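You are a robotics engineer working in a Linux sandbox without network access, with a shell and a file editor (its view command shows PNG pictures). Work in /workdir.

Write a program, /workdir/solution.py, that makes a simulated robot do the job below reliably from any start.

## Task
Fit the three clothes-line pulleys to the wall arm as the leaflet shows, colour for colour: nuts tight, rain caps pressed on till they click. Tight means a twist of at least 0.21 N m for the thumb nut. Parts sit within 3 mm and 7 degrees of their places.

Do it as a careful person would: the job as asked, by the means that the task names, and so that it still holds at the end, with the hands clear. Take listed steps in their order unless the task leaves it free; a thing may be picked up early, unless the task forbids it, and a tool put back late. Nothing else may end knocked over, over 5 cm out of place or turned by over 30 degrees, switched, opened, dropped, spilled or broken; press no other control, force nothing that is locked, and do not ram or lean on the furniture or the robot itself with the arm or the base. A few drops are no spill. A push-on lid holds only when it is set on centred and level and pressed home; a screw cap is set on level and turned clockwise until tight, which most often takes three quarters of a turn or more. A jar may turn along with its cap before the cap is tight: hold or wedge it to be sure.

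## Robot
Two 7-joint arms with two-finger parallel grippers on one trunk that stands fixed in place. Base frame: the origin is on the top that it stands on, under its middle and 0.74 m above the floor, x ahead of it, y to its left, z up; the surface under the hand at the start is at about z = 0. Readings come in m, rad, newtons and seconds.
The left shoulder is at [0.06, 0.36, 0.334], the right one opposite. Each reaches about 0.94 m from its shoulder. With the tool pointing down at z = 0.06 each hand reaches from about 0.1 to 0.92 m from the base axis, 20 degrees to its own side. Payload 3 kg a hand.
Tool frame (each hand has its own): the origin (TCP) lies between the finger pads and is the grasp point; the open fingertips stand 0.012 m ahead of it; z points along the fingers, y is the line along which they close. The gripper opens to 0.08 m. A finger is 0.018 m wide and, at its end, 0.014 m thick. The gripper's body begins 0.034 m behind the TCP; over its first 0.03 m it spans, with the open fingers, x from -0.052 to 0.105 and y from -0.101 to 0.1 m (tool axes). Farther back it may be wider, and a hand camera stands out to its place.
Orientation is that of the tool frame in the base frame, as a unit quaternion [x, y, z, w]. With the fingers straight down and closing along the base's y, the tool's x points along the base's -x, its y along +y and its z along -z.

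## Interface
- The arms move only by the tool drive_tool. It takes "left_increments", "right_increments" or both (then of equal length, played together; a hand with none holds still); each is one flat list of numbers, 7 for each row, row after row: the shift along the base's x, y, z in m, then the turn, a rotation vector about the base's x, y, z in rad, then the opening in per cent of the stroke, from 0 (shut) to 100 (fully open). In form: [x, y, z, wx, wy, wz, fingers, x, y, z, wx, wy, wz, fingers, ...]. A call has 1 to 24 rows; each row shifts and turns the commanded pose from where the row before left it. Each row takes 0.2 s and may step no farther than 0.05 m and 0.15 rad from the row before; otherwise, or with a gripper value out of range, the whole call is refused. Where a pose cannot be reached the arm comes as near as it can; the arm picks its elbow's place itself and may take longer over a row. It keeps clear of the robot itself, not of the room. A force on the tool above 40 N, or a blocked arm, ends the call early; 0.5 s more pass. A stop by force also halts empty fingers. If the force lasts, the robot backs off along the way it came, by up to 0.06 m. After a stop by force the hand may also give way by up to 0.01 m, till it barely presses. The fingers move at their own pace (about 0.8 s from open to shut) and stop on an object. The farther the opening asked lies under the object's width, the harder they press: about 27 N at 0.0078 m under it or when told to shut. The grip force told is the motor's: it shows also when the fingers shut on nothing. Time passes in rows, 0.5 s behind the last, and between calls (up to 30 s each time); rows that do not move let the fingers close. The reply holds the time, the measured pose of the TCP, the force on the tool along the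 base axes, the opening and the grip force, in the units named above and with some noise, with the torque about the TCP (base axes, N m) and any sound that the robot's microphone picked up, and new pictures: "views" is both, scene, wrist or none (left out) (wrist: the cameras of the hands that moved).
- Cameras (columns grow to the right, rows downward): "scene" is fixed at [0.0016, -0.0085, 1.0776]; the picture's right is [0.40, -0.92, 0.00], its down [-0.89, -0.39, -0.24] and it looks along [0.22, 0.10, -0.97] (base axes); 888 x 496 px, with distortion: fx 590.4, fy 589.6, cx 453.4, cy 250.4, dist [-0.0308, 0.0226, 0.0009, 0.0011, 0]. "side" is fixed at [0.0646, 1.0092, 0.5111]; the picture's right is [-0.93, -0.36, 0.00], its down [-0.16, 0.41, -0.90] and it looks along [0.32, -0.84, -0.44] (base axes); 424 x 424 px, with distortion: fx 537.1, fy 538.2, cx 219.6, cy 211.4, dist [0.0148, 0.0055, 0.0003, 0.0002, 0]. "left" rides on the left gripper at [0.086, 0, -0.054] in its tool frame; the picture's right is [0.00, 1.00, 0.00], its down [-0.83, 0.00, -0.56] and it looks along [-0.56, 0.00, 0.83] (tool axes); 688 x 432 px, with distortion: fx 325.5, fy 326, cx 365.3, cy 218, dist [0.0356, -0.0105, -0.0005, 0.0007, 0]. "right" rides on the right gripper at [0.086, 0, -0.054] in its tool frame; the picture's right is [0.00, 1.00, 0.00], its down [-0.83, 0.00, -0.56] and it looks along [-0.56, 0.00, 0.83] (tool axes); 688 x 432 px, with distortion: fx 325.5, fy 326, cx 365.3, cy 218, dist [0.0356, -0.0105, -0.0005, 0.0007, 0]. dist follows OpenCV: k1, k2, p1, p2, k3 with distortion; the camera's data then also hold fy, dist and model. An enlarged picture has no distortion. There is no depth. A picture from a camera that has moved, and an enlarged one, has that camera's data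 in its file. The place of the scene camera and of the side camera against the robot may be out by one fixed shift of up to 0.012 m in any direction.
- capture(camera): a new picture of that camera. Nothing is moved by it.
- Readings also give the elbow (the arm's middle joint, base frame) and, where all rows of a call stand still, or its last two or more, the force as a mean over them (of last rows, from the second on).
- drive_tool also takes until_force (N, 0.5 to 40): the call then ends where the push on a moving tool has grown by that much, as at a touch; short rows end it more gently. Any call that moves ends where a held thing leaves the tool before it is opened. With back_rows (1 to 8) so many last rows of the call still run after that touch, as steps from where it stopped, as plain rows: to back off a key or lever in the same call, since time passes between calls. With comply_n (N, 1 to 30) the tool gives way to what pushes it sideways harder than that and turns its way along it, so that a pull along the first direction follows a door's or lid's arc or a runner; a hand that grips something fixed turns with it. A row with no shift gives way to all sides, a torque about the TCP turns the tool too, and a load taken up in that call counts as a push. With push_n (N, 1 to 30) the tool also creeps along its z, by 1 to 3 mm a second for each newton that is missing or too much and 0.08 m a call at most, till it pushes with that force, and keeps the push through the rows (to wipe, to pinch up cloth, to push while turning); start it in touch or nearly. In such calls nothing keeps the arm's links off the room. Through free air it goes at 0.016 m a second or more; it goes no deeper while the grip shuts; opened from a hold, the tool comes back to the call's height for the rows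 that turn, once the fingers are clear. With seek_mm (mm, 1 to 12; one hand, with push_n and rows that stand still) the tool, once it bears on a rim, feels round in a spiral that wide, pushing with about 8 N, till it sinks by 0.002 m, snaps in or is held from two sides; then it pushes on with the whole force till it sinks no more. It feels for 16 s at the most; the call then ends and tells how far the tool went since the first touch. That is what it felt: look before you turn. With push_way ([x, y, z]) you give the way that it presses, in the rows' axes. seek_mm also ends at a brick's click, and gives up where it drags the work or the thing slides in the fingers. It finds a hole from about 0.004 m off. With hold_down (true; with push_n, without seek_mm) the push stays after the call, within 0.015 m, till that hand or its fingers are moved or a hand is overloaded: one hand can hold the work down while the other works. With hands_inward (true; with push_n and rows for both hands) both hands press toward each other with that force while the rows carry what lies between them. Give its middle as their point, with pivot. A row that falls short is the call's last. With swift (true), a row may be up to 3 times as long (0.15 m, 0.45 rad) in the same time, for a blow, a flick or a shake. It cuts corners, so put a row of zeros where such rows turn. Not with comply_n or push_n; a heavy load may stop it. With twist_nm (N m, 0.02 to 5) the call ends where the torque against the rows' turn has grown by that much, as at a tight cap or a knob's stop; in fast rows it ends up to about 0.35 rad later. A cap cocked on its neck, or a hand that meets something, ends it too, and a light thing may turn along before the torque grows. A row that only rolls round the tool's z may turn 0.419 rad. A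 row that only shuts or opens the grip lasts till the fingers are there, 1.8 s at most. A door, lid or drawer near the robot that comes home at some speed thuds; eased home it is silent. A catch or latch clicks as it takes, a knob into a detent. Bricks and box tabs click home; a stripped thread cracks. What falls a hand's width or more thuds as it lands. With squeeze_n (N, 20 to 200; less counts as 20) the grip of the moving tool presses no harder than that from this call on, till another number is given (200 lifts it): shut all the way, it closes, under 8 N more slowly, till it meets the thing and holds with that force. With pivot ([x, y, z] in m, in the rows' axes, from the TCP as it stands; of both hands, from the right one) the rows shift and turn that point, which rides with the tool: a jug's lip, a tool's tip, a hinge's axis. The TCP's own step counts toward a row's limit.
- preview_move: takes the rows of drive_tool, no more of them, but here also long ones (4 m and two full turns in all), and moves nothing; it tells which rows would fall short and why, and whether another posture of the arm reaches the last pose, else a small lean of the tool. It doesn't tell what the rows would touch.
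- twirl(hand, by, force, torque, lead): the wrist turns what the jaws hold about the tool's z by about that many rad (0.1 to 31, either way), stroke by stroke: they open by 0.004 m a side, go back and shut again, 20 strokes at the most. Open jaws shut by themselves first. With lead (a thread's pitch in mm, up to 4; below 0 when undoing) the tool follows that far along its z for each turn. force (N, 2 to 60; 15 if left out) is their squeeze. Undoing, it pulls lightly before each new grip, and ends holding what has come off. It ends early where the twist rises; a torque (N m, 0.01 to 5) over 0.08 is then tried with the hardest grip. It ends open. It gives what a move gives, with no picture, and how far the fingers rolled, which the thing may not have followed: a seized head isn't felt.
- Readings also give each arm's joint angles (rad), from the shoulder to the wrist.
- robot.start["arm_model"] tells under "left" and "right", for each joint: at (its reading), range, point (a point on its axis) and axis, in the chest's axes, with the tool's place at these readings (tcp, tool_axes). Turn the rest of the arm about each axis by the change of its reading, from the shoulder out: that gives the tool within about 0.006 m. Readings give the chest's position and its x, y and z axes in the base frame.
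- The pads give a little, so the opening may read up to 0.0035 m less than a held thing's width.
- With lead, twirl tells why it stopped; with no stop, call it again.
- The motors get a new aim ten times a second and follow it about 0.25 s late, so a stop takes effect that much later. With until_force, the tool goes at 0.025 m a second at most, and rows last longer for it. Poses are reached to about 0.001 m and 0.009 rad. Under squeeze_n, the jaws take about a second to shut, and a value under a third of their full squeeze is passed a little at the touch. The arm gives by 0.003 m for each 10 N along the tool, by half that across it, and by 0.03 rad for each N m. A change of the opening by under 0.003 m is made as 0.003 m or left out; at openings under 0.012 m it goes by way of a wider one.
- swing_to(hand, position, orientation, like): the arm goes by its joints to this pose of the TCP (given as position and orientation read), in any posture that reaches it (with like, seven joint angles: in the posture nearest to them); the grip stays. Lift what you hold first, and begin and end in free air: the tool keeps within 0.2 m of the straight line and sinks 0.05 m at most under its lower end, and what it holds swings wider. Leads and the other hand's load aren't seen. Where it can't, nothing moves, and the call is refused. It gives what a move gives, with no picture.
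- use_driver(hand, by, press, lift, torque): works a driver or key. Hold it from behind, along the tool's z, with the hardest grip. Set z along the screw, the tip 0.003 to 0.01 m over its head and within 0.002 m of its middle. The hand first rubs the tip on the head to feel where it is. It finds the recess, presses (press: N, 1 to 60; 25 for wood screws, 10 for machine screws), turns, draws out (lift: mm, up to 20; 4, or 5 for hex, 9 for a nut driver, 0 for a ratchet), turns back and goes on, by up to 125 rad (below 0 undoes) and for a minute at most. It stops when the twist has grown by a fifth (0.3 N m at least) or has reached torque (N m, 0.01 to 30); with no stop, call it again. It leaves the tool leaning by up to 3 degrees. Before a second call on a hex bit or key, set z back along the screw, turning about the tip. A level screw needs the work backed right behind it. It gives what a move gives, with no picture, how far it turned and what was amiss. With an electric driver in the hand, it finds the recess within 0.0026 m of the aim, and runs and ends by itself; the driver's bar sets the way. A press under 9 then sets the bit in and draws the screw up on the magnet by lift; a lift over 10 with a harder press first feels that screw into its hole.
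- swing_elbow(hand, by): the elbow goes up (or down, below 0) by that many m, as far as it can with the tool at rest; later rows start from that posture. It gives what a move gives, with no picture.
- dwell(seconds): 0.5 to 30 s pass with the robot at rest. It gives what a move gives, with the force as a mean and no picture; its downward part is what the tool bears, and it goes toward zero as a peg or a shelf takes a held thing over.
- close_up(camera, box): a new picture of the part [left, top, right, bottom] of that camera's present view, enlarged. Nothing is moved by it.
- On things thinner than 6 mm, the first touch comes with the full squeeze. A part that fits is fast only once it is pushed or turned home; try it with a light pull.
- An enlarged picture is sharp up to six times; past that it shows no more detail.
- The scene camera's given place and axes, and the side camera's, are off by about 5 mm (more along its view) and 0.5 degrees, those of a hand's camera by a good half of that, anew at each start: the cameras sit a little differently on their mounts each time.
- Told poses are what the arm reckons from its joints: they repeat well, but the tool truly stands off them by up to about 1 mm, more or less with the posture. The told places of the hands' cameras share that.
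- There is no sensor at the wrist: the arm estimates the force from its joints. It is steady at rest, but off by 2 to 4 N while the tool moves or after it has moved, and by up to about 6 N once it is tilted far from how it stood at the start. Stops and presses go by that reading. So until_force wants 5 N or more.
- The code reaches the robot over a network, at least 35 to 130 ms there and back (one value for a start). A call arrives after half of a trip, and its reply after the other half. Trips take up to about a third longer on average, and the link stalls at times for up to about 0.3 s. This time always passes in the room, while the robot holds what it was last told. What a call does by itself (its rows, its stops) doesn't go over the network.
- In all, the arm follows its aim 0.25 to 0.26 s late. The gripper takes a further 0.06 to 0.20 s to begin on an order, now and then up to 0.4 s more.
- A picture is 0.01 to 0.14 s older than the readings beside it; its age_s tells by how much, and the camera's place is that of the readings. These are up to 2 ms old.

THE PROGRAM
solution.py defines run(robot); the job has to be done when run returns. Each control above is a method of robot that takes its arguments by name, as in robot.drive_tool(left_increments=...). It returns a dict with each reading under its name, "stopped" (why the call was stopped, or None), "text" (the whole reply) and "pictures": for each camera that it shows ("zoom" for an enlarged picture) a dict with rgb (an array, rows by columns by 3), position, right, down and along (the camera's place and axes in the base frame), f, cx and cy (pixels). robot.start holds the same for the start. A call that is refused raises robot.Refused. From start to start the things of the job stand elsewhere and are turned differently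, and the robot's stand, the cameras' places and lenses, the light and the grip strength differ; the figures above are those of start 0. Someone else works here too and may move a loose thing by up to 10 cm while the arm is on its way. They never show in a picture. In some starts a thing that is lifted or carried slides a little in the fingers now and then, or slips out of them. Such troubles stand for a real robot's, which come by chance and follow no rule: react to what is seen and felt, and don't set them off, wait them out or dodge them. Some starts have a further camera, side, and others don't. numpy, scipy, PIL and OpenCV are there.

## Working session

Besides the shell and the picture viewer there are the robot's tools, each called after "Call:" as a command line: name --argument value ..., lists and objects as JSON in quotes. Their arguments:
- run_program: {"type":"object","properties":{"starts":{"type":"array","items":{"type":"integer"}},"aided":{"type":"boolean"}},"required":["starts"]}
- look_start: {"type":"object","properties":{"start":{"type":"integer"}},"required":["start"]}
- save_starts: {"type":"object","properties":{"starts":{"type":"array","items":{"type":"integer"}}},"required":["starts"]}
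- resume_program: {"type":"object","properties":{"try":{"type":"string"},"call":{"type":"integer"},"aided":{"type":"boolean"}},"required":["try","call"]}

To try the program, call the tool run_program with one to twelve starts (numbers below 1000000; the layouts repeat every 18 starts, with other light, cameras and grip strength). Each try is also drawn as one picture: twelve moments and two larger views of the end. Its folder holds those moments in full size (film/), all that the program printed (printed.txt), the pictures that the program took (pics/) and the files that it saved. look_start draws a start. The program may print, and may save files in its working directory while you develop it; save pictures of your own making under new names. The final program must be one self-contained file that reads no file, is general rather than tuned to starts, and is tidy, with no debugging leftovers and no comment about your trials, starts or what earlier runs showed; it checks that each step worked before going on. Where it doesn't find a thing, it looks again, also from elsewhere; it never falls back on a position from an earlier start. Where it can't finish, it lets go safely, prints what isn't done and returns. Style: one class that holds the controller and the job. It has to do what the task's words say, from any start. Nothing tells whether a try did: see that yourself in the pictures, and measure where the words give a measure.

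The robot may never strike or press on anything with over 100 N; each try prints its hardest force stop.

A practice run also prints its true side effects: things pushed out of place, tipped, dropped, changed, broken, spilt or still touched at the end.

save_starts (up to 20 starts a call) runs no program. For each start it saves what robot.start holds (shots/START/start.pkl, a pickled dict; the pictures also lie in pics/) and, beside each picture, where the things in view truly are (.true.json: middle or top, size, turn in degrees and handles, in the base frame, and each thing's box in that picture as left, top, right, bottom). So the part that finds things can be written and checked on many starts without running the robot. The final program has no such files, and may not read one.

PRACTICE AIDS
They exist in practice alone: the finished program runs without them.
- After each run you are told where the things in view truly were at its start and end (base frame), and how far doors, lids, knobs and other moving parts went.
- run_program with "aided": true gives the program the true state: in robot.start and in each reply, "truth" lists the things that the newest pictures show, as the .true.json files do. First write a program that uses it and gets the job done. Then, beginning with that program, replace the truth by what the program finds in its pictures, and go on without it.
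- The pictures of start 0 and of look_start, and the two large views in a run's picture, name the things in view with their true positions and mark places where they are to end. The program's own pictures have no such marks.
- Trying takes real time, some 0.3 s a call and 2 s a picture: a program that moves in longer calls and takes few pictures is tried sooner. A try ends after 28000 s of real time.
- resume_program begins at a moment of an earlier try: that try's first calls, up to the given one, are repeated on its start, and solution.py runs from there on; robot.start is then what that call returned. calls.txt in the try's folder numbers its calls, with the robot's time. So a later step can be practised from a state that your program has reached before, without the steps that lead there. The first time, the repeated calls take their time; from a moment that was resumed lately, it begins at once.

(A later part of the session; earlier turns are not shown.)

Call:
run_program --starts '[73,75,76,77,78,79,80,83,84,85,87,88]'

```text
start 73: the program ran to its end; ended at 973 s after 484 calls; force stops 0; side effects: none; picture: runs/036_start73/film.png
truly, at the start (base frame, m): wall arm middle [0.338, 0.162, 0.034], turned -91.0 degrees; axle bush middle [0.231, 0.424, 0.016], turned -91.0 degrees; green pulley middle [0.416, 0.509, 0.013], turned -91.0 degrees; line guard middle [0.234, -0.108, 0.02], turned -2.0 degrees; axle bush middle [0.323, 0.423, 0.016], turned -91.0 degrees; red pulley middle [0.232, 0.511, 0.013], turned -91.0 degrees; line guard middle [0.334, -0.111, 0.02], turned -2.0 degrees; axle bush middle [0.415, 0.422, 0.016], turned -91.0 degrees; blue pulley middle [0.324, 0.51, 0.013], turned -91.0 degrees; line guard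 middle [0.433, -0.113, 0.02], turned -2.0 degrees; thumb nut middle [0.24, -0.168, 0.011], turned -92.0 degrees; rain cap middle [0.238, -0.222, 0.013], turned -92.0 degrees; thumb nut middle [0.332, -0.17, 0.011], turned -92.0 degrees; rain cap middle [0.33, -0.224, 0.013], turned -92.0 degrees; thumb nut middle [0.424, -0.173, 0.011], turned -92.0 degrees; rain cap middle [0.422, -0.227, 0.013], turned -92.0 degrees
truly, at the end (base frame, m): wall arm middle [0.339, 0.159, 0.034], turned -92.0 degrees; axle bush middle [0.335, 0.034, 0.026], turned 172.0 degrees; green pulley middle [0.341, 0.235, 0.027], turned -168.0 degrees; line guard middle [0.335, 0.035, 0.025], turned -92.0 degrees; axle bush middle [0.338, 0.135, 0.026], turned 175.0 degrees; red pulley middle [0.339, 0.134, 0.027], turned -180.0 degrees; line guard middle [0.338, 0.134, 0.025], turned -92.0 degrees; axle bush middle [0.341, 0.234, 0.026], turned -140.0 degrees; blue pulley middle [0.336, 0.034, 0.027], turned 157.0 degrees; line guard middle [0.341, 0.234, 0.025], turned -92.0 degrees; thumb nut middle [0.335, 0.034, 0.048], turned -84.0 degrees; rain cap middle [0.335, 0.034, 0.068], turned -108.0 degrees; thumb nut middle [0.338, 0.134, 0.048], turned -54.0 degrees; rain cap middle [0.338, 0.134, 0.068], turned -114.0 degrees; thumb nut middle [0.341, 0.234, 0.048], turned -54.0 degrees; rain cap middle [0.341, 0.234, 0.068], turned -94.0 degrees
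All three pulleys are fitted.

start 75: the program ran to its end; ended at 952 s after 504 calls; force stops 0; side effects: none; picture: runs/036_start75/film.png
truly, at the start (base frame, m): wall arm middle [0.335, 0.17, 0.034], turned -90.0 degrees; axle bush middle [0.253, 0.428, 0.016], turned -90.0 degrees; green pulley middle [0.437, 0.515, 0.013], turned -90.0 degrees; line guard middle [0.236, -0.119, 0.02], turned 2.0 degrees; axle bush middle [0.345, 0.428, 0.016], turned -90.0 degrees; red pulley middle [0.253, 0.515, 0.013], turned -90.0 degrees; line guard middle [0.336, -0.115, 0.02], turned 2.0 degrees; axle bush middle [0.437, 0.428, 0.016], turned -90.0 degrees; blue pulley middle [0.345, 0.515, 0.013], turned -90.0 degrees; line guard middle [0.435, -0.111, 0.02], turned 2.0 degrees; thumb nut middle [0.246, -0.179, 0.011], turned -88.0 degrees; rain cap middle [0.248, -0.233, 0.013], turned -88.0 degrees; thumb nut middle [0.338, -0.175, 0.011], turned -88.0 degrees; rain cap middle [0.34, -0.229, 0.013], turned -88.0 degrees; thumb nut middle [0.43, -0.171, 0.011], turned -88.0 degrees; rain cap middle [0.432, -0.225, 0.013], turned -88.0 degrees
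truly, at the end (base frame, m): wall arm middle [0.334, 0.168, 0.034], turned -90.0 degrees; axle bush middle [0.333, 0.044, 0.026], turned 158.0 degrees; green pulley middle [0.334, 0.244, 0.027], turned 170.0 degrees; line guard middle [0.332, 0.043, 0.025], turned -90.0 degrees; axle bush middle [0.333, 0.143, 0.026], turned 171.0 degrees; red pulley middle [0.333, 0.143, 0.027], turned -171.0 degrees; line guard middle [0.333, 0.144, 0.025], turned -90.0 degrees; axle bush middle [0.334, 0.243, 0.026], turned -175.0 degrees; blue pulley middle [0.333, 0.043, 0.027], turned 150.0 degrees; line guard middle [0.334, 0.244, 0.025], turned -91.0 degrees; thumb nut middle [0.333, 0.043, 0.048], turned -47.0 degrees; rain cap middle [0.333, 0.043, 0.068], turned -101.0 degrees; thumb nut middle [0.333, 0.143, 0.048], turned -48.0 degrees; rain cap middle [0.333, 0.143, 0.068], turned -101.0 degrees; thumb nut middle [0.334, 0.243, 0.048], turned -48.0 degrees; rain cap middle [0.334, 0.243, 0.068], turned -102.0 degrees
All three pulleys are fitted.

start 76: the program ran to its end; ended at 916 s after 518 calls; force stops 0; side effects: none; picture: runs/036_start76/film.png
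truly, at the start (base frame, m): wall arm middle [0.342, 0.06, 0.034], turned -89.0 degrees; axle bush middle [0.231, 0.328, 0.016], turned -89.0 degrees; green pulley middle [0.413, 0.419, 0.013], turned -89.0 degrees; line guard middle [0.226, -0.219, 0.02], turned 2.0 degrees; axle bush middle [0.323, 0.33, 0.016], turned -89.0 degrees; red pulley middle [0.229, 0.415, 0.013], turned -89.0 degrees; line guard middle [0.325, -0.215, 0.02], turned 2.0 degrees; axle bush middle [0.415, 0.332, 0.016], turned -89.0 degrees; blue pulley middle [0.321, 0.417, 0.013], turned -89.0 degrees; line guard middle [0.424, -0.211, 0.02], turned 2.0 degrees; thumb nut middle [0.235, -0.278, 0.011], turned -88.0 degrees; rain cap middle [0.237, -0.332, 0.013], turned -88.0 degrees; thumb nut middle [0.327, -0.275, 0.011], turned -88.0 degrees; rain cap middle [0.329, -0.329, 0.013], turned -88.0 degrees; thumb nut middle [0.419, -0.271, 0.011], turned -88.0 degrees; rain cap middle [0.421, -0.325, 0.013], turned -88.0 degrees
truly, at the end (base frame, m): wall arm middle [0.34, 0.059, 0.034], turned -89.0 degrees; axle bush middle [0.342, -0.065, 0.026], turned -133.0 degrees; green pulley middle [0.339, 0.134, 0.027], turned -161.0 degrees; line guard middle [0.342, -0.065, 0.025], turned -89.0 degrees; axle bush middle [0.341, 0.034, 0.026], turned 157.0 degrees; red pulley middle [0.341, 0.034, 0.027], turned -138.0 degrees; line guard middle [0.34, 0.035, 0.025], turned -89.0 degrees; axle bush middle [0.339, 0.135, 0.026], turned -132.0 degrees; blue pulley middle [0.342, -0.066, 0.027], turned 169.0 degrees; line guard middle [0.339, 0.135, 0.025], turned -89.0 degrees; thumb nut middle [0.342, -0.066, 0.048], turned -80.0 degrees; rain cap middle [0.342, -0.066, 0.068],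 turned -102.0 degrees; thumb nut middle [0.341, 0.034, 0.048], turned -19.0 degrees; rain cap middle [0.341, 0.034, 0.068], turned -101.0 degrees; thumb nut middle [0.339, 0.134, 0.048], turned -18.0 degrees; rain cap middle [0.339, 0.134, 0.068], turned -99.0 degrees
All three pulleys are fitted.

start 77: the program ran to its end; ended at 1005 s after 515 calls; force stops 0; side effects: none; picture: runs/036_start77/film.png
truly, at the start (base frame, m): wall arm middle [0.286, 0.189, 0.034], turned -90.0 degrees; axle bush middle [0.207, 0.429, 0.016], turned -89.0 degrees; green pulley middle [0.39, 0.519, 0.013], turned -89.0 degrees; line guard middle [0.187, -0.077, 0.02], turned -11.0 degrees; axle bush middle [0.299, 0.431, 0.016], turned -89.0 degrees; red pulley middle [0.206, 0.516, 0.013], turned -89.0 degrees; line guard middle [0.284, -0.096, 0.02], turned -11.0 degrees; axle bush middle [0.391, 0.432, 0.016], turned -89.0 degrees; blue pulley middle [0.298, 0.518, 0.013], turned -89.0 degrees; line guard middle [0.382, -0.116, 0.02], turned -11.0 degrees; thumb nut middle [0.182, -0.137, 0.011], turned -101.0 degrees; rain cap middle [0.172, -0.19, 0.013], turned -101.0 degrees; thumb nut middle [0.272, -0.155, 0.011], turned -101.0 degrees; rain cap middle [0.262, -0.208, 0.013], turned -101.0 degrees; thumb nut middle [0.363, -0.173, 0.011], turned -101.0 degrees; rain cap middle [0.352, -0.226, 0.013], turned -101.0 degrees
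truly, at the end (base frame, m): wall arm middle [0.287, 0.185, 0.034], turned -91.0 degrees; axle bush middle [0.286, 0.06, 0.026], turned 129.0 degrees; green pulley middle [0.288, 0.261, 0.027], turned -167.0 degrees; line guard middle [0.285, 0.061, 0.025], turned -91.0 degrees; axle bush middle [0.287, 0.16, 0.026], turned 156.0 degrees; red pulley middle [0.287, 0.161, 0.027], turned 169.0 degrees; line guard middle [0.286, 0.16, 0.025], turned -91.0 degrees; axle bush middle [0.287, 0.26, 0.026], turned -139.0 degrees; blue pulley middle [0.286, 0.06, 0.027], turned 164.0 degrees; line guard middle [0.287, 0.261, 0.025], turned -91.0 degrees; thumb nut middle [0.285, 0.06, 0.048], turned -81.0 degrees; rain cap middle [0.285, 0.06, 0.068], turned -99.0 degrees; thumb nut middle [0.286, 0.16, 0.048], turned -81.0 degrees; rain cap middle [0.286, 0.16, 0.068], turned -72.0 degrees; thumb nut middle [0.287, 0.26, 0.048], turned -51.0 degrees; rain cap middle [0.287, 0.26, 0.068], turned -86.0 degrees
Trying again: stopped in row 5 (right hand): the held thing left the tool; the commanded pose is now the measured one
All three pulleys are fitted.

start 78: the program ran to its end; ended at 912 s after 484 calls; force stops 0; side effects: none; picture: runs/036_start78/film.png
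truly, at the start (base frame, m): wall arm middle [0.335, 0.17, 0.034], turned -90.0 degrees; axle bush middle [0.231, 0.429, 0.016], turned -94.0 degrees; green pulley middle [0.421, 0.502, 0.013], turned -94.0 degrees; line guard middle [0.247, -0.099, 0.02], turned -1.0 degrees; axle bush middle [0.323, 0.422, 0.016], turned -94.0 degrees; red pulley middle [0.238, 0.516, 0.013], turned -94.0 degrees; line guard middle [0.346, -0.1, 0.02], turned -1.0 degrees; axle bush middle [0.414, 0.415, 0.016], turned -94.0 degrees; blue pulley middle [0.329, 0.509, 0.013], turned -94.0 degrees; line guard middle [0.446, -0.101, 0.02], turned -1.0 degrees; thumb nut middle [0.254, -0.159, 0.011], turned -91.0 degrees; rain cap middle [0.253, -0.213, 0.013], turned -91.0 degrees; thumb nut middle [0.346, -0.16, 0.011], turned -91.0 degrees; rain cap middle [0.345, -0.214, 0.013], turned -91.0 degrees; thumb nut middle [0.438, -0.161, 0.011], turned -91.0 degrees; rain cap middle [0.437, -0.215, 0.013], turned -91.0 degrees
truly, at the end (base frame, m): wall arm middle [0.335, 0.169, 0.034], turned -90.0 degrees; axle bush middle [0.333, 0.044, 0.026], turned 167.0 degrees; green pulley middle [0.335, 0.245, 0.027], turned -169.0 degrees; line guard middle [0.334, 0.045, 0.025], turned -91.0 degrees; axle bush middle [0.335, 0.144, 0.026], turned 163.0 degrees; red pulley middle [0.335, 0.144, 0.027], turned -178.0 degrees; line guard middle [0.334, 0.145, 0.025], turned -91.0 degrees; axle bush middle [0.335, 0.244, 0.026], turned -162.0 degrees; blue pulley middle [0.334, 0.044, 0.027], turned 169.0 degrees; line guard middle [0.335, 0.245, 0.025], turned -91.0 degrees; thumb nut middle [0.334, 0.044, 0.048], turned -80.0 degrees; rain cap middle [0.334, 0.044, 0.068], turned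 -76.0 degrees; thumb nut middle [0.334, 0.144, 0.048], turned -49.0 degrees; rain cap middle [0.334, 0.144, 0.068], turned -90.0 degrees; thumb nut middle [0.335, 0.244, 0.048], turned -49.0 degrees; rain cap middle [0.335, 0.244, 0.068], turned -92.0 degrees
All three pulleys are fitted.

start 79: the program ran to its end; ended at 968 s after 502 calls; force stops 0; side effects: none; picture: runs/036_start79/film.png
truly, at the start (base frame, m): wall arm middle [0.285, 0.17, 0.034], turned -90.0 degrees; axle bush middle [0.197, 0.426, 0.016], turned -89.0 degrees; green pulley middle [0.379, 0.515, 0.013], turned -89.0 degrees; line guard middle [0.186, -0.096, 0.02], turned -1.0 degrees; axle bush middle [0.289, 0.427, 0.016], turned -89.0 degrees; red pulley middle [0.195, 0.513, 0.013], turned -89.0 degrees; line guard middle [0.285, -0.098, 0.02], turned -1.0 degrees; axle bush middle [0.381, 0.428, 0.016], turned -89.0 degrees; blue pulley middle [0.287, 0.514, 0.013], turned -89.0 degrees; line guard middle [0.384, -0.1, 0.02], turned -1.0 degrees; thumb nut middle [0.192, -0.156, 0.011], turned -91.0 degrees; rain cap middle [0.191, -0.21, 0.013], turned -91.0 degrees; thumb nut middle [0.284, -0.158, 0.011], turned -91.0 degrees; rain cap middle [0.283, -0.212, 0.013], turned -91.0 degrees; thumb nut middle [0.376, -0.16, 0.011], turned -91.0 degrees; rain cap middle [0.375, -0.214, 0.013], turned -91.0 degrees
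truly, at the end (base frame, m): wall arm middle [0.284, 0.168, 0.034], turned -93.0 degrees; axle bush middle [0.278, 0.043, 0.026], turned 166.0 degrees; green pulley middle [0.288, 0.243, 0.027], turned 179.0 degrees; line guard middle [0.277, 0.043, 0.025], turned -93.0 degrees; axle bush middle [0.283, 0.143, 0.026], turned 158.0 degrees; red pulley middle [0.283, 0.143, 0.027], turned 168.0 degrees; line guard middle [0.282, 0.143, 0.025], turned -93.0 degrees; axle bush middle [0.288, 0.243, 0.026], turned -164.0 degrees; blue pulley middle [0.278, 0.043, 0.027], turned -179.0 degrees; line guard middle [0.288, 0.243, 0.025], turned -93.0 degrees; thumb nut middle [0.278, 0.043, 0.048], turned -78.0 degrees; rain cap middle [0.278, 0.043, 0.068], turned -109.0 degrees; thumb nut middle [0.283, 0.143, 0.048], turned -84.0 degrees; rain cap middle [0.283, 0.143, 0.068], turned -110.0 degrees; thumb nut middle [0.288, 0.243, 0.048], turned -70.0 degrees; rain cap middle [0.288, 0.243, 0.068], turned -92.0 degrees
All three pulleys are fitted.

start 80: the program ran to its end; ended at 959 s after 546 calls; force stops 1, the hardest at 81 N; side effects: none; picture: runs/036_start80/film.png
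truly, at the start (base frame, m): wall arm middle [0.34, 0.106, 0.034], turned -89.0 degrees; axle bush middle [0.238, 0.382, 0.016], turned -93.0 degrees; green pulley middle [0.427, 0.459, 0.013], turned -93.0 degrees; line guard middle [0.244, -0.149, 0.02], turned 2.0 degrees; axle bush middle [0.33, 0.377, 0.016], turned -93.0 degrees; red pulley middle [0.243, 0.469, 0.013], turned -93.0 degrees; line guard middle [0.343, -0.146, 0.02], turned 2.0 degrees; axle bush middle [0.422, 0.372, 0.016], turned -93.0 degrees; blue pulley middle [0.335, 0.464, 0.013], turned -93.0 degrees; line guard middle [0.442, -0.142, 0.02], turned 2.0 degrees; thumb nut middle [0.253, -0.209, 0.011], turned -88.0 degrees; rain cap middle [0.255, -0.263, 0.013], turned -88.0 degrees; thumb nut middle [0.345, -0.206, 0.011], turned -88.0 degrees; rain cap middle [0.347, -0.26, 0.013], turned -88.0 degrees; thumb nut middle [0.437, -0.202, 0.011], turned -88.0 degrees; rain cap middle [0.439, -0.256, 0.013], turned -88.0 degrees
truly, at the end (base frame, m): wall arm middle [0.338, 0.103, 0.034], turned -89.0 degrees; axle bush middle [0.339, -0.022, 0.026], turned 162.0 degrees; green pulley middle [0.337, 0.178, 0.027], turned -164.0 degrees; line guard middle [0.339, -0.021, 0.025], turned -90.0 degrees; axle bush middle [0.338, 0.078, 0.026], turned 175.0 degrees; red pulley middle [0.338, 0.077, 0.027], turned -180.0 degrees; line guard middle [0.338, 0.078, 0.025], turned -90.0 degrees; axle bush middle [0.337, 0.178, 0.026], turned -166.0 degrees; blue pulley middle [0.34, -0.022, 0.027], turned 162.0 degrees; line guard middle [0.337, 0.178, 0.025], turned -90.0 degrees; thumb nut middle [0.339, -0.022, 0.048], turned -48.0 degrees; rain cap middle [0.339, -0.022, 0.068],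 turned -102.0 degrees; thumb nut middle [0.338, 0.078, 0.048], turned -48.0 degrees; rain cap middle [0.338, 0.078, 0.068], turned -101.0 degrees; thumb nut middle [0.337, 0.178, 0.048], turned -49.0 degrees; rain cap middle [0.337, 0.178, 0.068], turned -105.0 degrees
All three pulleys are fitted.

start 83: the program ran to its end; ended at 1007 s after 526 calls; force stops 0; side effects: none; picture: runs/036_start83/film.png
truly, at the start (base frame, m): wall arm middle [0.285, 0.17, 0.034], turned -90.0 degrees; axle bush middle [0.211, 0.417, 0.016], turned -90.0 degrees; green pulley middle [0.395, 0.503, 0.013], turned -90.0 degrees; line guard middle [0.158, -0.115, 0.02], turned 0.0 degrees; axle bush middle [0.303, 0.416, 0.016], turned -90.0 degrees; red pulley middle [0.211, 0.504, 0.013], turned -90.0 degrees; line guard middle [0.258, -0.116, 0.02], turned 0.0 degrees; axle bush middle [0.395, 0.416, 0.016], turned -90.0 degrees; blue pulley middle [0.303, 0.503, 0.013], turned -90.0 degrees; line guard middle [0.357, -0.117, 0.02], turned 0.0 degrees; thumb nut middle [0.165, -0.176, 0.011], turned -90.0 degrees; rain cap middle [0.165, -0.23, 0.013], turned -90.0 degrees; thumb nut middle [0.257, -0.176, 0.011], turned -90.0 degrees; rain cap middle [0.257, -0.23, 0.013], turned -90.0 degrees; thumb nut middle [0.349, -0.177, 0.011], turned -90.0 degrees; rain cap middle [0.349, -0.231, 0.013], turned -90.0 degrees
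truly, at the end (base frame, m): wall arm middle [0.286, 0.169, 0.034], turned -91.0 degrees; axle bush middle [0.284, 0.044, 0.026], turned 162.0 degrees; green pulley middle [0.288, 0.245, 0.027], turned -173.0 degrees; line guard middle [0.283, 0.044, 0.025], turned -91.0 degrees; axle bush middle [0.286, 0.144, 0.026], turned -159.0 degrees; red pulley middle [0.286, 0.145, 0.027], turned 175.0 degrees; line guard middle [0.286, 0.144, 0.025], turned -91.0 degrees; axle bush middle [0.288, 0.244, 0.026], turned -131.0 degrees; blue pulley middle [0.284, 0.044, 0.027], turned 173.0 degrees; line guard middle [0.288, 0.245, 0.025], turned -92.0 degrees; thumb nut middle [0.284, 0.044, 0.048], turned -76.0 degrees; rain cap middle [0.284, 0.044, 0.068], turned -91.0 degrees; thumb nut middle [0.286, 0.144, 0.048], turned -42.0 degrees; rain cap middle [0.286, 0.144, 0.068], turned -77.0 degrees; thumb nut middle [0.288, 0.244, 0.048], turned -53.0 degrees; rain cap middle [0.288, 0.244, 0.068], turned -77.0 degrees
Trying again: the axle bush is not where it was
All three pulleys are fitted.

start 84: the program ran to its end; ended at 1070 s after 554 calls; force stops 0; side effects: none; picture: runs/036_start84/film.png
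truly, at the start (base frame, m): wall arm middle [0.343, 0.187, 0.034], turned -91.0 degrees; axle bush middle [0.253, 0.428, 0.016], turned -90.0 degrees; green pulley middle [0.437, 0.515, 0.013], turned -90.0 degrees; line guard middle [0.221, -0.079, 0.02], turned 2.0 degrees; axle bush middle [0.345, 0.428, 0.016], turned -90.0 degrees; red pulley middle [0.253, 0.515, 0.013], turned -90.0 degrees; line guard middle [0.321, -0.075, 0.02], turned 2.0 degrees; axle bush middle [0.437, 0.428, 0.016], turned -90.0 degrees; blue pulley middle [0.345, 0.515, 0.013], turned -90.0 degrees; line guard middle [0.42, -0.072, 0.02], turned 2.0 degrees; thumb nut middle [0.231, -0.138, 0.011], turned -88.0 degrees; rain cap middle [0.233, -0.192, 0.013], turned -88.0 degrees; thumb nut middle [0.323, -0.135, 0.011], turned -88.0 degrees; rain cap middle [0.325, -0.189, 0.013], turned -88.0 degrees; thumb nut middle [0.415, -0.132, 0.011], turned -88.0 degrees; rain cap middle [0.417, -0.186, 0.013], turned -88.0 degrees
truly, at the end (base frame, m): wall arm middle [0.342, 0.185, 0.034], turned -91.0 degrees; axle bush middle [0.339, 0.06, 0.026], turned 158.0 degrees; green pulley middle [0.344, 0.26, 0.027], turned -170.0 degrees; line guard middle [0.339, 0.06, 0.025], turned -91.0 degrees; axle bush middle [0.341, 0.16, 0.026], turned -174.0 degrees; red pulley middle [0.341, 0.159, 0.027], turned -163.0 degrees; line guard middle [0.341, 0.16, 0.025], turned -92.0 degrees; axle bush middle [0.344, 0.26, 0.026], turned -140.0 degrees; blue pulley middle [0.339, 0.059, 0.027], turned -176.0 degrees; line guard middle [0.344, 0.26, 0.025], turned -92.0 degrees; thumb nut middle [0.339, 0.06, 0.048], turned -79.0 degrees; rain cap middle [0.339, 0.06, 0.068], turned -72.0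 degrees; thumb nut middle [0.342, 0.16, 0.048], turned -51.0 degrees; rain cap middle [0.342, 0.16, 0.068], turned -105.0 degrees; thumb nut middle [0.344, 0.26, 0.048], turned -50.0 degrees; rain cap middle [0.344, 0.26, 0.068], turned -103.0 degrees
Trying again: stopped in row 4 (left hand): the held thing left the tool; the commanded pose is now the measured one
Trying again: stopped in row 5 (left hand): the held thing left the tool; the commanded pose is now the measured one
Trying again: stopped in row 5 (right hand): the held thing left the tool; the commanded pose is now the measured one
All three pulleys are fitted.

start 85: the program ran to its end; ended at 998 s after 492 calls; force stops 1, the hardest at 40 N; side effects: none; picture: runs/036_start85/film.png
truly, at the start (base frame, m): wall arm middle [0.289, 0.106, 0.034], turned -91.0 degrees; axle bush middle [0.193, 0.352, 0.016], turned -83.0 degrees; green pulley middle [0.365, 0.461, 0.013], turned -83.0 degrees; line guard middle [0.192, -0.136, 0.02], turned -3.0 degrees; axle bush middle [0.284, 0.363, 0.016], turned -83.0 degrees; red pulley middle [0.182, 0.439, 0.013], turned -83.0 degrees; line guard middle [0.291, -0.141, 0.02], turned -3.0 degrees; axle bush middle [0.375, 0.375, 0.016], turned -83.0 degrees; blue pulley middle [0.273, 0.45, 0.013], turned -83.0 degrees; line guard middle [0.39, -0.146, 0.02], turned -3.0 degrees; thumb nut middle [0.196, -0.196, 0.011], turned -93.0 degrees; rain cap middle [0.194, -0.25, 0.013], turned -93.0 degrees; thumb nut middle [0.288, -0.201, 0.011], turned -93.0 degrees; rain cap middle [0.286, -0.255, 0.013], turned -93.0 degrees; thumb nut middle [0.38, -0.205, 0.011], turned -93.0 degrees; rain cap middle [0.377, -0.259, 0.013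], turned -93.0 degrees
truly, at the end (base frame, m): wall arm middle [0.288, 0.108, 0.034], turned -93.0 degrees; axle bush middle [0.282, -0.017, 0.026], turned -106.0 degrees; green pulley middle [0.292, 0.184, 0.027], turned -174.0 degrees; line guard middle [0.283, -0.016, 0.025], turned -93.0 degrees; axle bush middle [0.287, 0.084, 0.026], turned 179.0 degrees; red pulley middle [0.287, 0.083, 0.027], turned -101.0 degrees; line guard middle [0.287, 0.084, 0.025], turned -93.0 degrees; axle bush middle [0.291, 0.183, 0.026], turned -144.0 degrees; blue pulley middle [0.282, -0.017, 0.027], turned 167.0 degrees; line guard middle [0.291, 0.184, 0.025], turned -93.0 degrees; thumb nut middle [0.282, -0.017, 0.048], turned -85.0 degrees; rain cap middle [0.282, -0.017, 0.068], turned -95.0 degrees; thumb nut middle [0.287, 0.083, 0.048], turned -55.0 degrees; rain cap middle [0.287, 0.083, 0.068], turned -79.0 degrees; thumb nut middle [0.291, 0.183, 0.048], turned -56.0 degrees; rain cap middle [0.291, 0.183, 0.068], turned -82.0 degrees
All three pulleys are fitted.

start 87: the program ran to its end; ended at 954 s after 499 calls; force stops 0; side effects: none; picture: runs/036_start87/film.png
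truly, at the start (base frame, m): wall arm middle [0.335, 0.17, 0.034], turned -90.0 degrees; axle bush middle [0.232, 0.431, 0.016], turned -94.0 degrees; green pulley middle [0.422, 0.504, 0.013], turned -94.0 degrees; line guard middle [0.245, -0.107, 0.02], turned 0.0 degrees; axle bush middle [0.324, 0.424, 0.016], turned -94.0 degrees; red pulley middle [0.239, 0.518, 0.013], turned -94.0 degrees; line guard middle [0.345, -0.106, 0.02], turned 0.0 degrees; axle bush middle [0.415, 0.417, 0.016], turned -94.0 degrees; blue pulley middle [0.33, 0.511, 0.013], turned -94.0 degrees; line guard middle [0.444, -0.106, 0.02], turned 0.0 degrees; thumb nut middle [0.253, -0.167, 0.011], turned -90.0 degrees; rain cap middle [0.253, -0.221, 0.013], turned -90.0 degrees; thumb nut middle [0.345, -0.166, 0.011], turned -90.0 degrees; rain cap middle [0.345, -0.22, 0.013], turned -90.0 degrees; thumb nut middle [0.437, -0.166, 0.011], turned -90.0 degrees; rain cap middle [0.437, -0.22, 0.013], turned -90.0 degrees
truly, at the end (base frame, m): wall arm middle [0.333, 0.167, 0.034], turned -90.0 degrees; axle bush middle [0.332, 0.043, 0.026], turned 163.0 degrees; green pulley middle [0.334, 0.243, 0.027], turned -173.0 degrees; line guard middle [0.332, 0.043, 0.025], turned -90.0 degrees; axle bush middle [0.333, 0.143, 0.026], turned 157.0 degrees; red pulley middle [0.333, 0.143, 0.027], turned -175.0 degrees; line guard middle [0.333, 0.143, 0.025], turned -90.0 degrees; axle bush middle [0.334, 0.243, 0.026], turned -157.0 degrees; blue pulley middle [0.333, 0.042, 0.027], turned 168.0 degrees; line guard middle [0.333, 0.242, 0.025], turned -90.0 degrees; thumb nut middle [0.332, 0.042, 0.048], turned -47.0 degrees; rain cap middle [0.332, 0.042, 0.068], turned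 -74.0 degrees; thumb nut middle [0.333, 0.142, 0.048], turned -49.0 degrees; rain cap middle [0.333, 0.142, 0.068], turned -90.0 degrees; thumb nut middle [0.334, 0.242, 0.048], turned -48.0 degrees; rain cap middle [0.334, 0.242, 0.068], turned -90.0 degrees
Trying again: the axle bush is not where it was
All three pulleys are fitted.

start 88: the program ran to its end; ended at 1012 s after 509 calls; force stops 0; side effects: none; picture: runs/036_start88/film.png
truly, at the start (base frame, m): wall arm middle [0.335, 0.17, 0.034], turned -90.0 degrees; axle bush middle [0.253, 0.42, 0.016], turned -88.0 degrees; green pulley middle [0.435, 0.512, 0.013], turned -88.0 degrees; line guard middle [0.233, -0.082, 0.02], turned 3.0 degrees; axle bush middle [0.345, 0.423, 0.016], turned -88.0 degrees; red pulley middle [0.251, 0.507, 0.013], turned -88.0 degrees; line guard middle [0.333, -0.077, 0.02], turned 3.0 degrees; axle bush middle [0.437, 0.425, 0.016], turned -88.0 degrees; blue pulley middle [0.343, 0.51, 0.013], turned -88.0 degrees; line guard middle [0.432, -0.073, 0.02], turned 3.0 degrees; thumb nut middle [0.244, -0.141, 0.011], turned -87.0 degrees; rain cap middle [0.246, -0.195, 0.013], turned -87.0 degrees; thumb nut middle [0.335, -0.137, 0.011], turned -87.0 degrees; rain cap middle [0.338, -0.191, 0.013], turned -87.0 degrees; thumb nut middle [0.427, -0.133, 0.011], turned -87.0 degrees; rain cap middle [0.43, -0.187, 0.013], turned -87.0 degrees
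truly, at the end (base frame, m): wall arm middle [0.336, 0.172, 0.034], turned -91.0 degrees; axle bush middle [0.334, 0.048, 0.026], turned 163.0 degrees; green pulley middle [0.338, 0.248, 0.027], turned -162.0 degrees; line guard middle [0.334, 0.048, 0.025], turned -91.0 degrees; axle bush middle [0.336, 0.148, 0.026], turned 170.0 degrees; red pulley middle [0.336, 0.148, 0.027], turned -170.0 degrees; line guard middle [0.336, 0.148, 0.025], turned -92.0 degrees; axle bush middle [0.338, 0.248, 0.026], turned -136.0 degrees; blue pulley middle [0.335, 0.047, 0.027], turned 161.0 degrees; line guard middle [0.338, 0.247, 0.025], turned -91.0 degrees; thumb nut middle [0.334, 0.047, 0.048], turned -82.0 degrees; rain cap middle [0.334, 0.047, 0.068], turned -74.0 degrees; thumb nut middle [0.336, 0.147, 0.048], turned -52.0 degrees; rain cap middle [0.336, 0.147, 0.068], turned -108.0 degrees; thumb nut middle [0.338, 0.247, 0.048], turned -52.0 degrees; rain cap middle [0.338, 0.247, 0.068], turned -111.0 degrees
All three pulleys are fitted.
```

```bash
cd /workdir; for r in runs/036_*; do echo $r snaps $(grep -c "heard: .*snap" $r/log.txt) other: $(grep -o "heard: [^']*" $r/log.txt | grep -v snap | cut -c1-50 | sort | uniq -c | tr '\n' ';') press $(grep -c "^> press" $r/log.txt) again $(grep -c "^> put_again" $r/log.txt) ; done; for s in 80 85; do echo == $s; grep -n -B9 -A5 -i "force on\|above 40\|blocked" runs/036_start$s/log.txt | cut -c1-260 | head -40; done
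```

```text
runs/036_start73 snaps 3 other: press 4 again 0
runs/036_start75 snaps 3 other: press 5 again 0
runs/036_start76 snaps 3 other: press 4 again 0
runs/036_start77 snaps 3 other: press 3 again 0
runs/036_start78 snaps 3 other: press 3 again 0
runs/036_start79 snaps 3 other: press 3 again 0
runs/036_start80 snaps 3 other: press 4 again 0
runs/036_start83 snaps 3 other: press 4 again 0
runs/036_start84 snaps 3 other: press 3 again 0
runs/036_start85 snaps 3 other: press 3 again 0
runs/036_start87 snaps 3 other: press 3 again 0
runs/036_start88 snaps 3 other: press 7 again 0
== 80
67-> measure_held (., left, axle bush, [ -9.2   0.   19.5 110.4 110.4  29.6]) [193/28]
68-     locate look_for [337.  181.2  85.1   0.3   0.3  31.1] share 0.80 L16
69-< measure_held [-10.6  -0.1  20.3 110.5 110.5  29.6]
70-   #40 capture  P20 
71-     locate measure_arm [340.1  80.9  -0.7  -0.   -0.  -89. ] share 0.96 L17
72-< line_up [ 339.   180.2   22.2  -75.  -133.1  -20.1]
73-> thread_on (left, axle bush, [ 338.9  180.4   22.2  -75.  -133.1  -20.1]) [194/28]
74-   #41 t72 l n2 d[  0.4   0.1 -14.3] w0.00 g0  -> [338.2 180.2  93.4] F [0.5, 1.4, 1.2] Tz 0.26 gap 14.2 26.1  
75-   #42 t74 l n10 d[ 0.  0. -8.] w0.00 g0 {'until_force': 7} -> [339.2 180.4  86. ] F [1.9, 2.6, 1.4] Tz 0.29 gap 14.2 26.7  
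76:   #43 t79 l n22 d[  0.    0.  -50.8] w0.00 g0 {'until_force': 9} -> [338.8 180.4  35.6] F [1.3, 1.6, 2.1] Tz 0.15 gap 14.2 25.8 stopped in row 22 (left hand): the force on the tool changed by as much as was asked; the commanded pose now l 
77-< thread_on True
78-> let_go (left) [219/28]
79-   #44 t80 l n2 d[0. 0. 0.] w0.00 g30  -> [338.7 180.4  35.5] F [1.2, 1.9, 1.9] Tz 0.15 gap 24.1 0.0  
80-   #45 t82 l n5 d[ 0.   0.  79.4] w0.00 g30  -> [338.7 181.  115.4] F [0.5, 0.8, 1.5] Tz 0.12 gap 24.1 0.1  
81-> make_fast (axle bush, 0) [224/28]
--
183-> measure_held (., left, pulley, [ -2.   -0.   14.8 122.  122.   10.7]) [458/41]
184-     locate look_for [338.3 180.2  85.9   0.2   0.1  61.1] share 0.78 L31
185-< measure_held [ -3.    0.   15.3 121.8 121.8  10.5]
186-   #93 capture  P35 
187-     locate measure_arm [339.8  80.8  -1.   -0.   -0.  -89. ] share 0.81 L32
188-< line_up [ 338.1  180.9   14.4  -42.5 -164.6   -3.3]
189-> thread_on (left, pulley, [ 338.   181.    14.4  -42.5 -164.6   -3.3]) [461/42]
190-   #94 t167 l n2 d[ -0.8   0.3 -15.5] w0.00 g0  -> [338.2 181.6  85.7] F [0.1, 0.4, 0.8] Tz 0.15 gap 57.1 25.9  
191-   #95 t169 l n9 d[ 0.  0. -8.] w0.00 g0 {'until_force': 7} -> [338.4 181.4  77.9] F [0.7, 0.4, 1.3] Tz 0.24 gap 57.1 25.9  
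192:   #96 t173 l n17 d[  0.    0.  -38.8] w0.00 g0 {'until_force': 9} -> [338.9 181.1  46.8] F [0.4, 0.4, 2.0] Tz 0.29 gap 57.1 25.6 stopped in row 15 (left hand): the force on the tool changed by as much as was asked; the commanded pose now l 
193-< thread_on True
194-> let_go (left) [480/42]
195-   #97 t175 l n2 d[0. 0. 0.] w0.00 g84  -> [339.  181.   46.8] F [0.5, 0.5, 2.7] Tz 0.29 gap 67.1 0.1  
196-   #98 t176 l n5 d[ 0.   0.  68.2] w0.00 g84  -> [337.5 181.1 115.6] F [0.4, -0.2, 1.2] Tz 0.04 gap 67.1 0.1  
197-> make_fast (pulley, 0) [487/42]
--
199-   #99 t177 l n2 d[0. 0. 0.] w0.00 g100  -> [337.5 181.1 115.5] F [0.4, -0.3, 1.3] Tz 0.04 gap 79.9 0.0  
200-   #100 close_up [153, 130, 573, 393] P36 
201-   #101 capture  P37 
202-     locate measure_arm [340.   80.6  -1.   -0.   -0.  -89.1] share 0.82 L33
203-     locate see_on_stud [338.6 180.6  30.8   0.1   0.1 -89.1] share 0.88 L34
204-< see_on_stud [ 0.1  0.1 32.   0.   0.1  0. ]
205-> press (pulley, 0, 0.0321) [492/42]
206-   #102 t180 l n4 d[-0.4 -0.4  0. ] w-0.28 g30  -> [337.9 181.  116. ] F [0.8, 1.4, 1.1] Tz 0.17 gap 24.1 0.0  
== 85
67-> measure_held (., left, axle bush, [ -9.2   0.   19.5 110.4 110.4  29.6]) [211/27]
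68-     locate look_for [289.8 180.5  85.8  -0.2   0.   28.7] share 0.92 L16
69-< measure_held [-10.1   0.   19.3 110.3 110.3  29.7]
70-   #40 capture  P20 
71-     locate measure_arm [287.5  81.7  -1.   -0.    0.  -91.4] share 0.96 L17
72-< line_up [ 290.4  180.8   20.8  -77.9 -131.3  -21. ]
73-> thread_on (left, axle bush, [ 290.3  181.    20.8  -77.9 -131.3  -21. ]) [214/28]
74-   #41 t75 l n2 d[ -0.8   1.3 -15.7] w-0.00 g0  -> [290.4 181.3  91.9] F [-0.5, -0.4, 0.7] Tz 0.11 gap 14.1 27.3  
75-   #42 t77 l n10 d[ 0.  0. -8.] w0.00 g0 {'until_force': 7} -> [290.6 180.8  83.9] F [-0.9, 0.0, 0.8] Tz 0.2 gap 14.1 27.4  
76:   #43 t82 l n22 d[  0.    0.  -50.8] w0.00 g0 {'until_force': 9} -> [290.5 180.7  35.3] F [-1.4, -0.4, 2.3] Tz 0.13 gap 14.1 27.1 stopped in row 22 (left hand): the force on the tool changed by as much as was asked; the commanded pose now l 
77-< thread_on True
78-> let_go (left) [240/28]
79-   #44 t84 l n2 d[0. 0. 0.] w0.00 g30  -> [290.4 180.7  35.2] F [-1.3, -0.6, 1.8] Tz 0.14 gap 24.2 0.1  
80-   #45 t85 l n5 d[ 0.   0.  79.7] w0.00 g30  -> [290.4 180.6 114.9] F [-1.0, -0.4, 0.3] Tz -0.04 gap 24.2 0.1  
81-> make_fast (axle bush, 0) [246/28]
--
105-> measure_held (., left, axle bush, [-10.6   0.   18.7 107.3 107.3  33.8]) [301/32]
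106-     locate look_for [286.5  82.   86.5  -0.1  -0.1  28.9] share 0.95 L21
107-< measure_held [-10.7  -0.   18.6 107.  107.1  34.2]
108-   #57 capture  P25 
109-     locate measure_arm [287.6  81.8  -0.4  -0.   -0.  -91.4] share 0.84 L22
110-< line_up [ 288.6   79.9   20.8  -75.  -127.3  -24. ]
111-> thread_on (left, axle bush, [ 288.6   80.1   20.8  -75.  -127.3  -24. ]) [303/33]
112-   #58 t109 l n2 d[  0.4   0.2 -15.6] w0.01 g0  -> [289.2  80.2  91.9] F [-2.7, 0.1, 2.6] Tz 0.04 gap 14.1 27.4  
113-   #59 t111 l n9 d[ 0.  0. -8.] w0.00 g0 {'until_force': 7} -> [288.8  80.1  84.2] F [-2.1, 0.1, 2.6] Tz 0.12 gap 14.1 28.0  
114:   #60 t116 l n22 d[  0.    0.  -50.8] w0.00 g0 {'until_force': 9} -> [288.6  79.9  35.1] F [-2.1, 0.2, 3.6] Tz 0.09 gap 14.1 27.7 stopped in row 22 (left hand): the force on the tool changed by as much as was asked; the commanded pose now l 
115-< thread_on True
116-> let_go (left) [330/33]
117-   #61 t118 l n2 d[0. 0. 0.] w0.00 g30  -> [288.6  79.9  35.1] F [-1.8, -0.1, 3.0] Tz 0.11 gap 24.2 0.0  
118-   #62 t119 l n5 d[ 0.   0.  79.9] w0.00 g30  -> [288.6  80.1 115.4] F [-2.1, 0.3, 0.7] Tz -0.12 gap 24.2 0.1  
119-> make_fast (axle bush, 1) [336/33]
--
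151-> measure_held (., right, axle bush, [   9.2   -0.    19.5 -110.4 -110.4   29.6]) [424/38]
152-     locate look_for [ 284.7  -17.9   85.4    0.    -0.1 -121.7] share 0.68 L26
153-< measure_held [   9.1   -0.1   19.6 -110.5 -110.5   29.4]
154-   #82 capture  P30 
155-     locate measure_arm [288.2  81.8  -1.1   0.    0.  -91.2] share 0.79 L27
156-< line_up [ 287.5  -19.3   20.4 -160.3   45.5   42.6]
157-> thread_on (right, axle bush, [ 287.7  -19.4   20.4 -160.3   45.5   42.6]) [427/38]
158-   #83 t155 r n2 d[  1.3  -0.5 -16.1] w-0.00 g0  -> [287.5 -19.4  91.8] F [2.5, -0.7, -0.4] Tz 0.03 gap 14.1 27.7  
```

```bash
cd /workdir; cat > dev/stops.py <<'E'
import sys,re,glob
for r in sys.argv[1:]:
    L=open(r+'/log.txt').read().splitlines()
    for i,l in enumerate(L):
        if 'stopped in' in l and 'as much as was asked' not in l:
            print('==',r,i+1)
            for k in L[max(0,i-5):i+3]: print(re.sub(r'\s+',' ',k)[:300])
E
python3 dev/stops.py runs/036_start80 runs/036_start85
```

```text
== runs/036_start80 208
 locate see_on_stud [338.6 180.6 30.8 0.1 0.1 -89.1] share 0.88 L34
< see_on_stud [ 0.1 0.1 32. 0. 0.1 0. ]
> press (pulley, 0, 0.0321) [492/42]
 #102 t180 l n4 d[-0.4 -0.4 0. ] w-0.28 g30 -> [337.9 181. 116. ] F [0.8, 1.4, 1.1] Tz 0.17 gap 24.1 0.0 
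 #103 t183 l n14 d[ 0. 0. -50.9] w0.00 g30 {'until_force': 15} -> [338. 181.1 64.5] F [0.6, 1.0, 1.5] Tz 0.14 gap 24.1 0.0 
 #104 t187 l n24 d[ 0. 0. -34.1] w0.00 g30 {'until_force': 30} -> [338.9 180.5 48.4] F [-0.8, 0.3, 4.4] Tz 0.1 gap 24.3 0.3 stopped in row 18 (left hand): the force on the tool passed its limit at 81 N (the readings are from after the 
 #105 t189 l n5 d[ 0. 0. 66.6] w0.00 g30 -> [338.2 180.6 114.5] F [0.2, 0.9, 0.3] Tz 0.15 gap 24.1 0.1 
< press True
== runs/036_start85 281
 locate see_on_stud [285.3 -17.4 30.3 4.6 -2. -91.3] share 0.40 L45
< see_on_stud [-0.7 -0.3 30.7 4.2 1.6 -0. ]
> press (pulley, 2, 0.0329) [725/52]
 #142 t274 l n7 d[0.5 0.7 0. ] w-0.25 g30 -> [285.4 -17.6 114.8] F [-0.7, -0.8, 0.8] Tz -0.04 gap 23.9 0.0 
 #143 t278 l n14 d[ 0. 0. -50.1] w0.00 g30 {'until_force': 15} -> [285.7 -18.1 65.7] F [0.8, -0.5, 5.0] Tz 0.14 gap 23.9 1.2 
 #144 t282 l n24 d[ 0. 0. -34.9] w0.00 g30 {'until_force': 30} -> [286.7 -18.8 48.8] F [0.0, 0.8, 3.5] Tz 0.03 gap 23.9 0.4 stopped in row 18 (left hand): the force on the tool passed its limit at 40 N (the readings are from after the 
 #145 t284 l n5 d[ 0. 0. 66.2] w0.00 g30 -> [286.7 -18.6 114.3] F [0.1, -1.0, 1.5] Tz -0.11 gap 23.9 0.1 
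< press True
```

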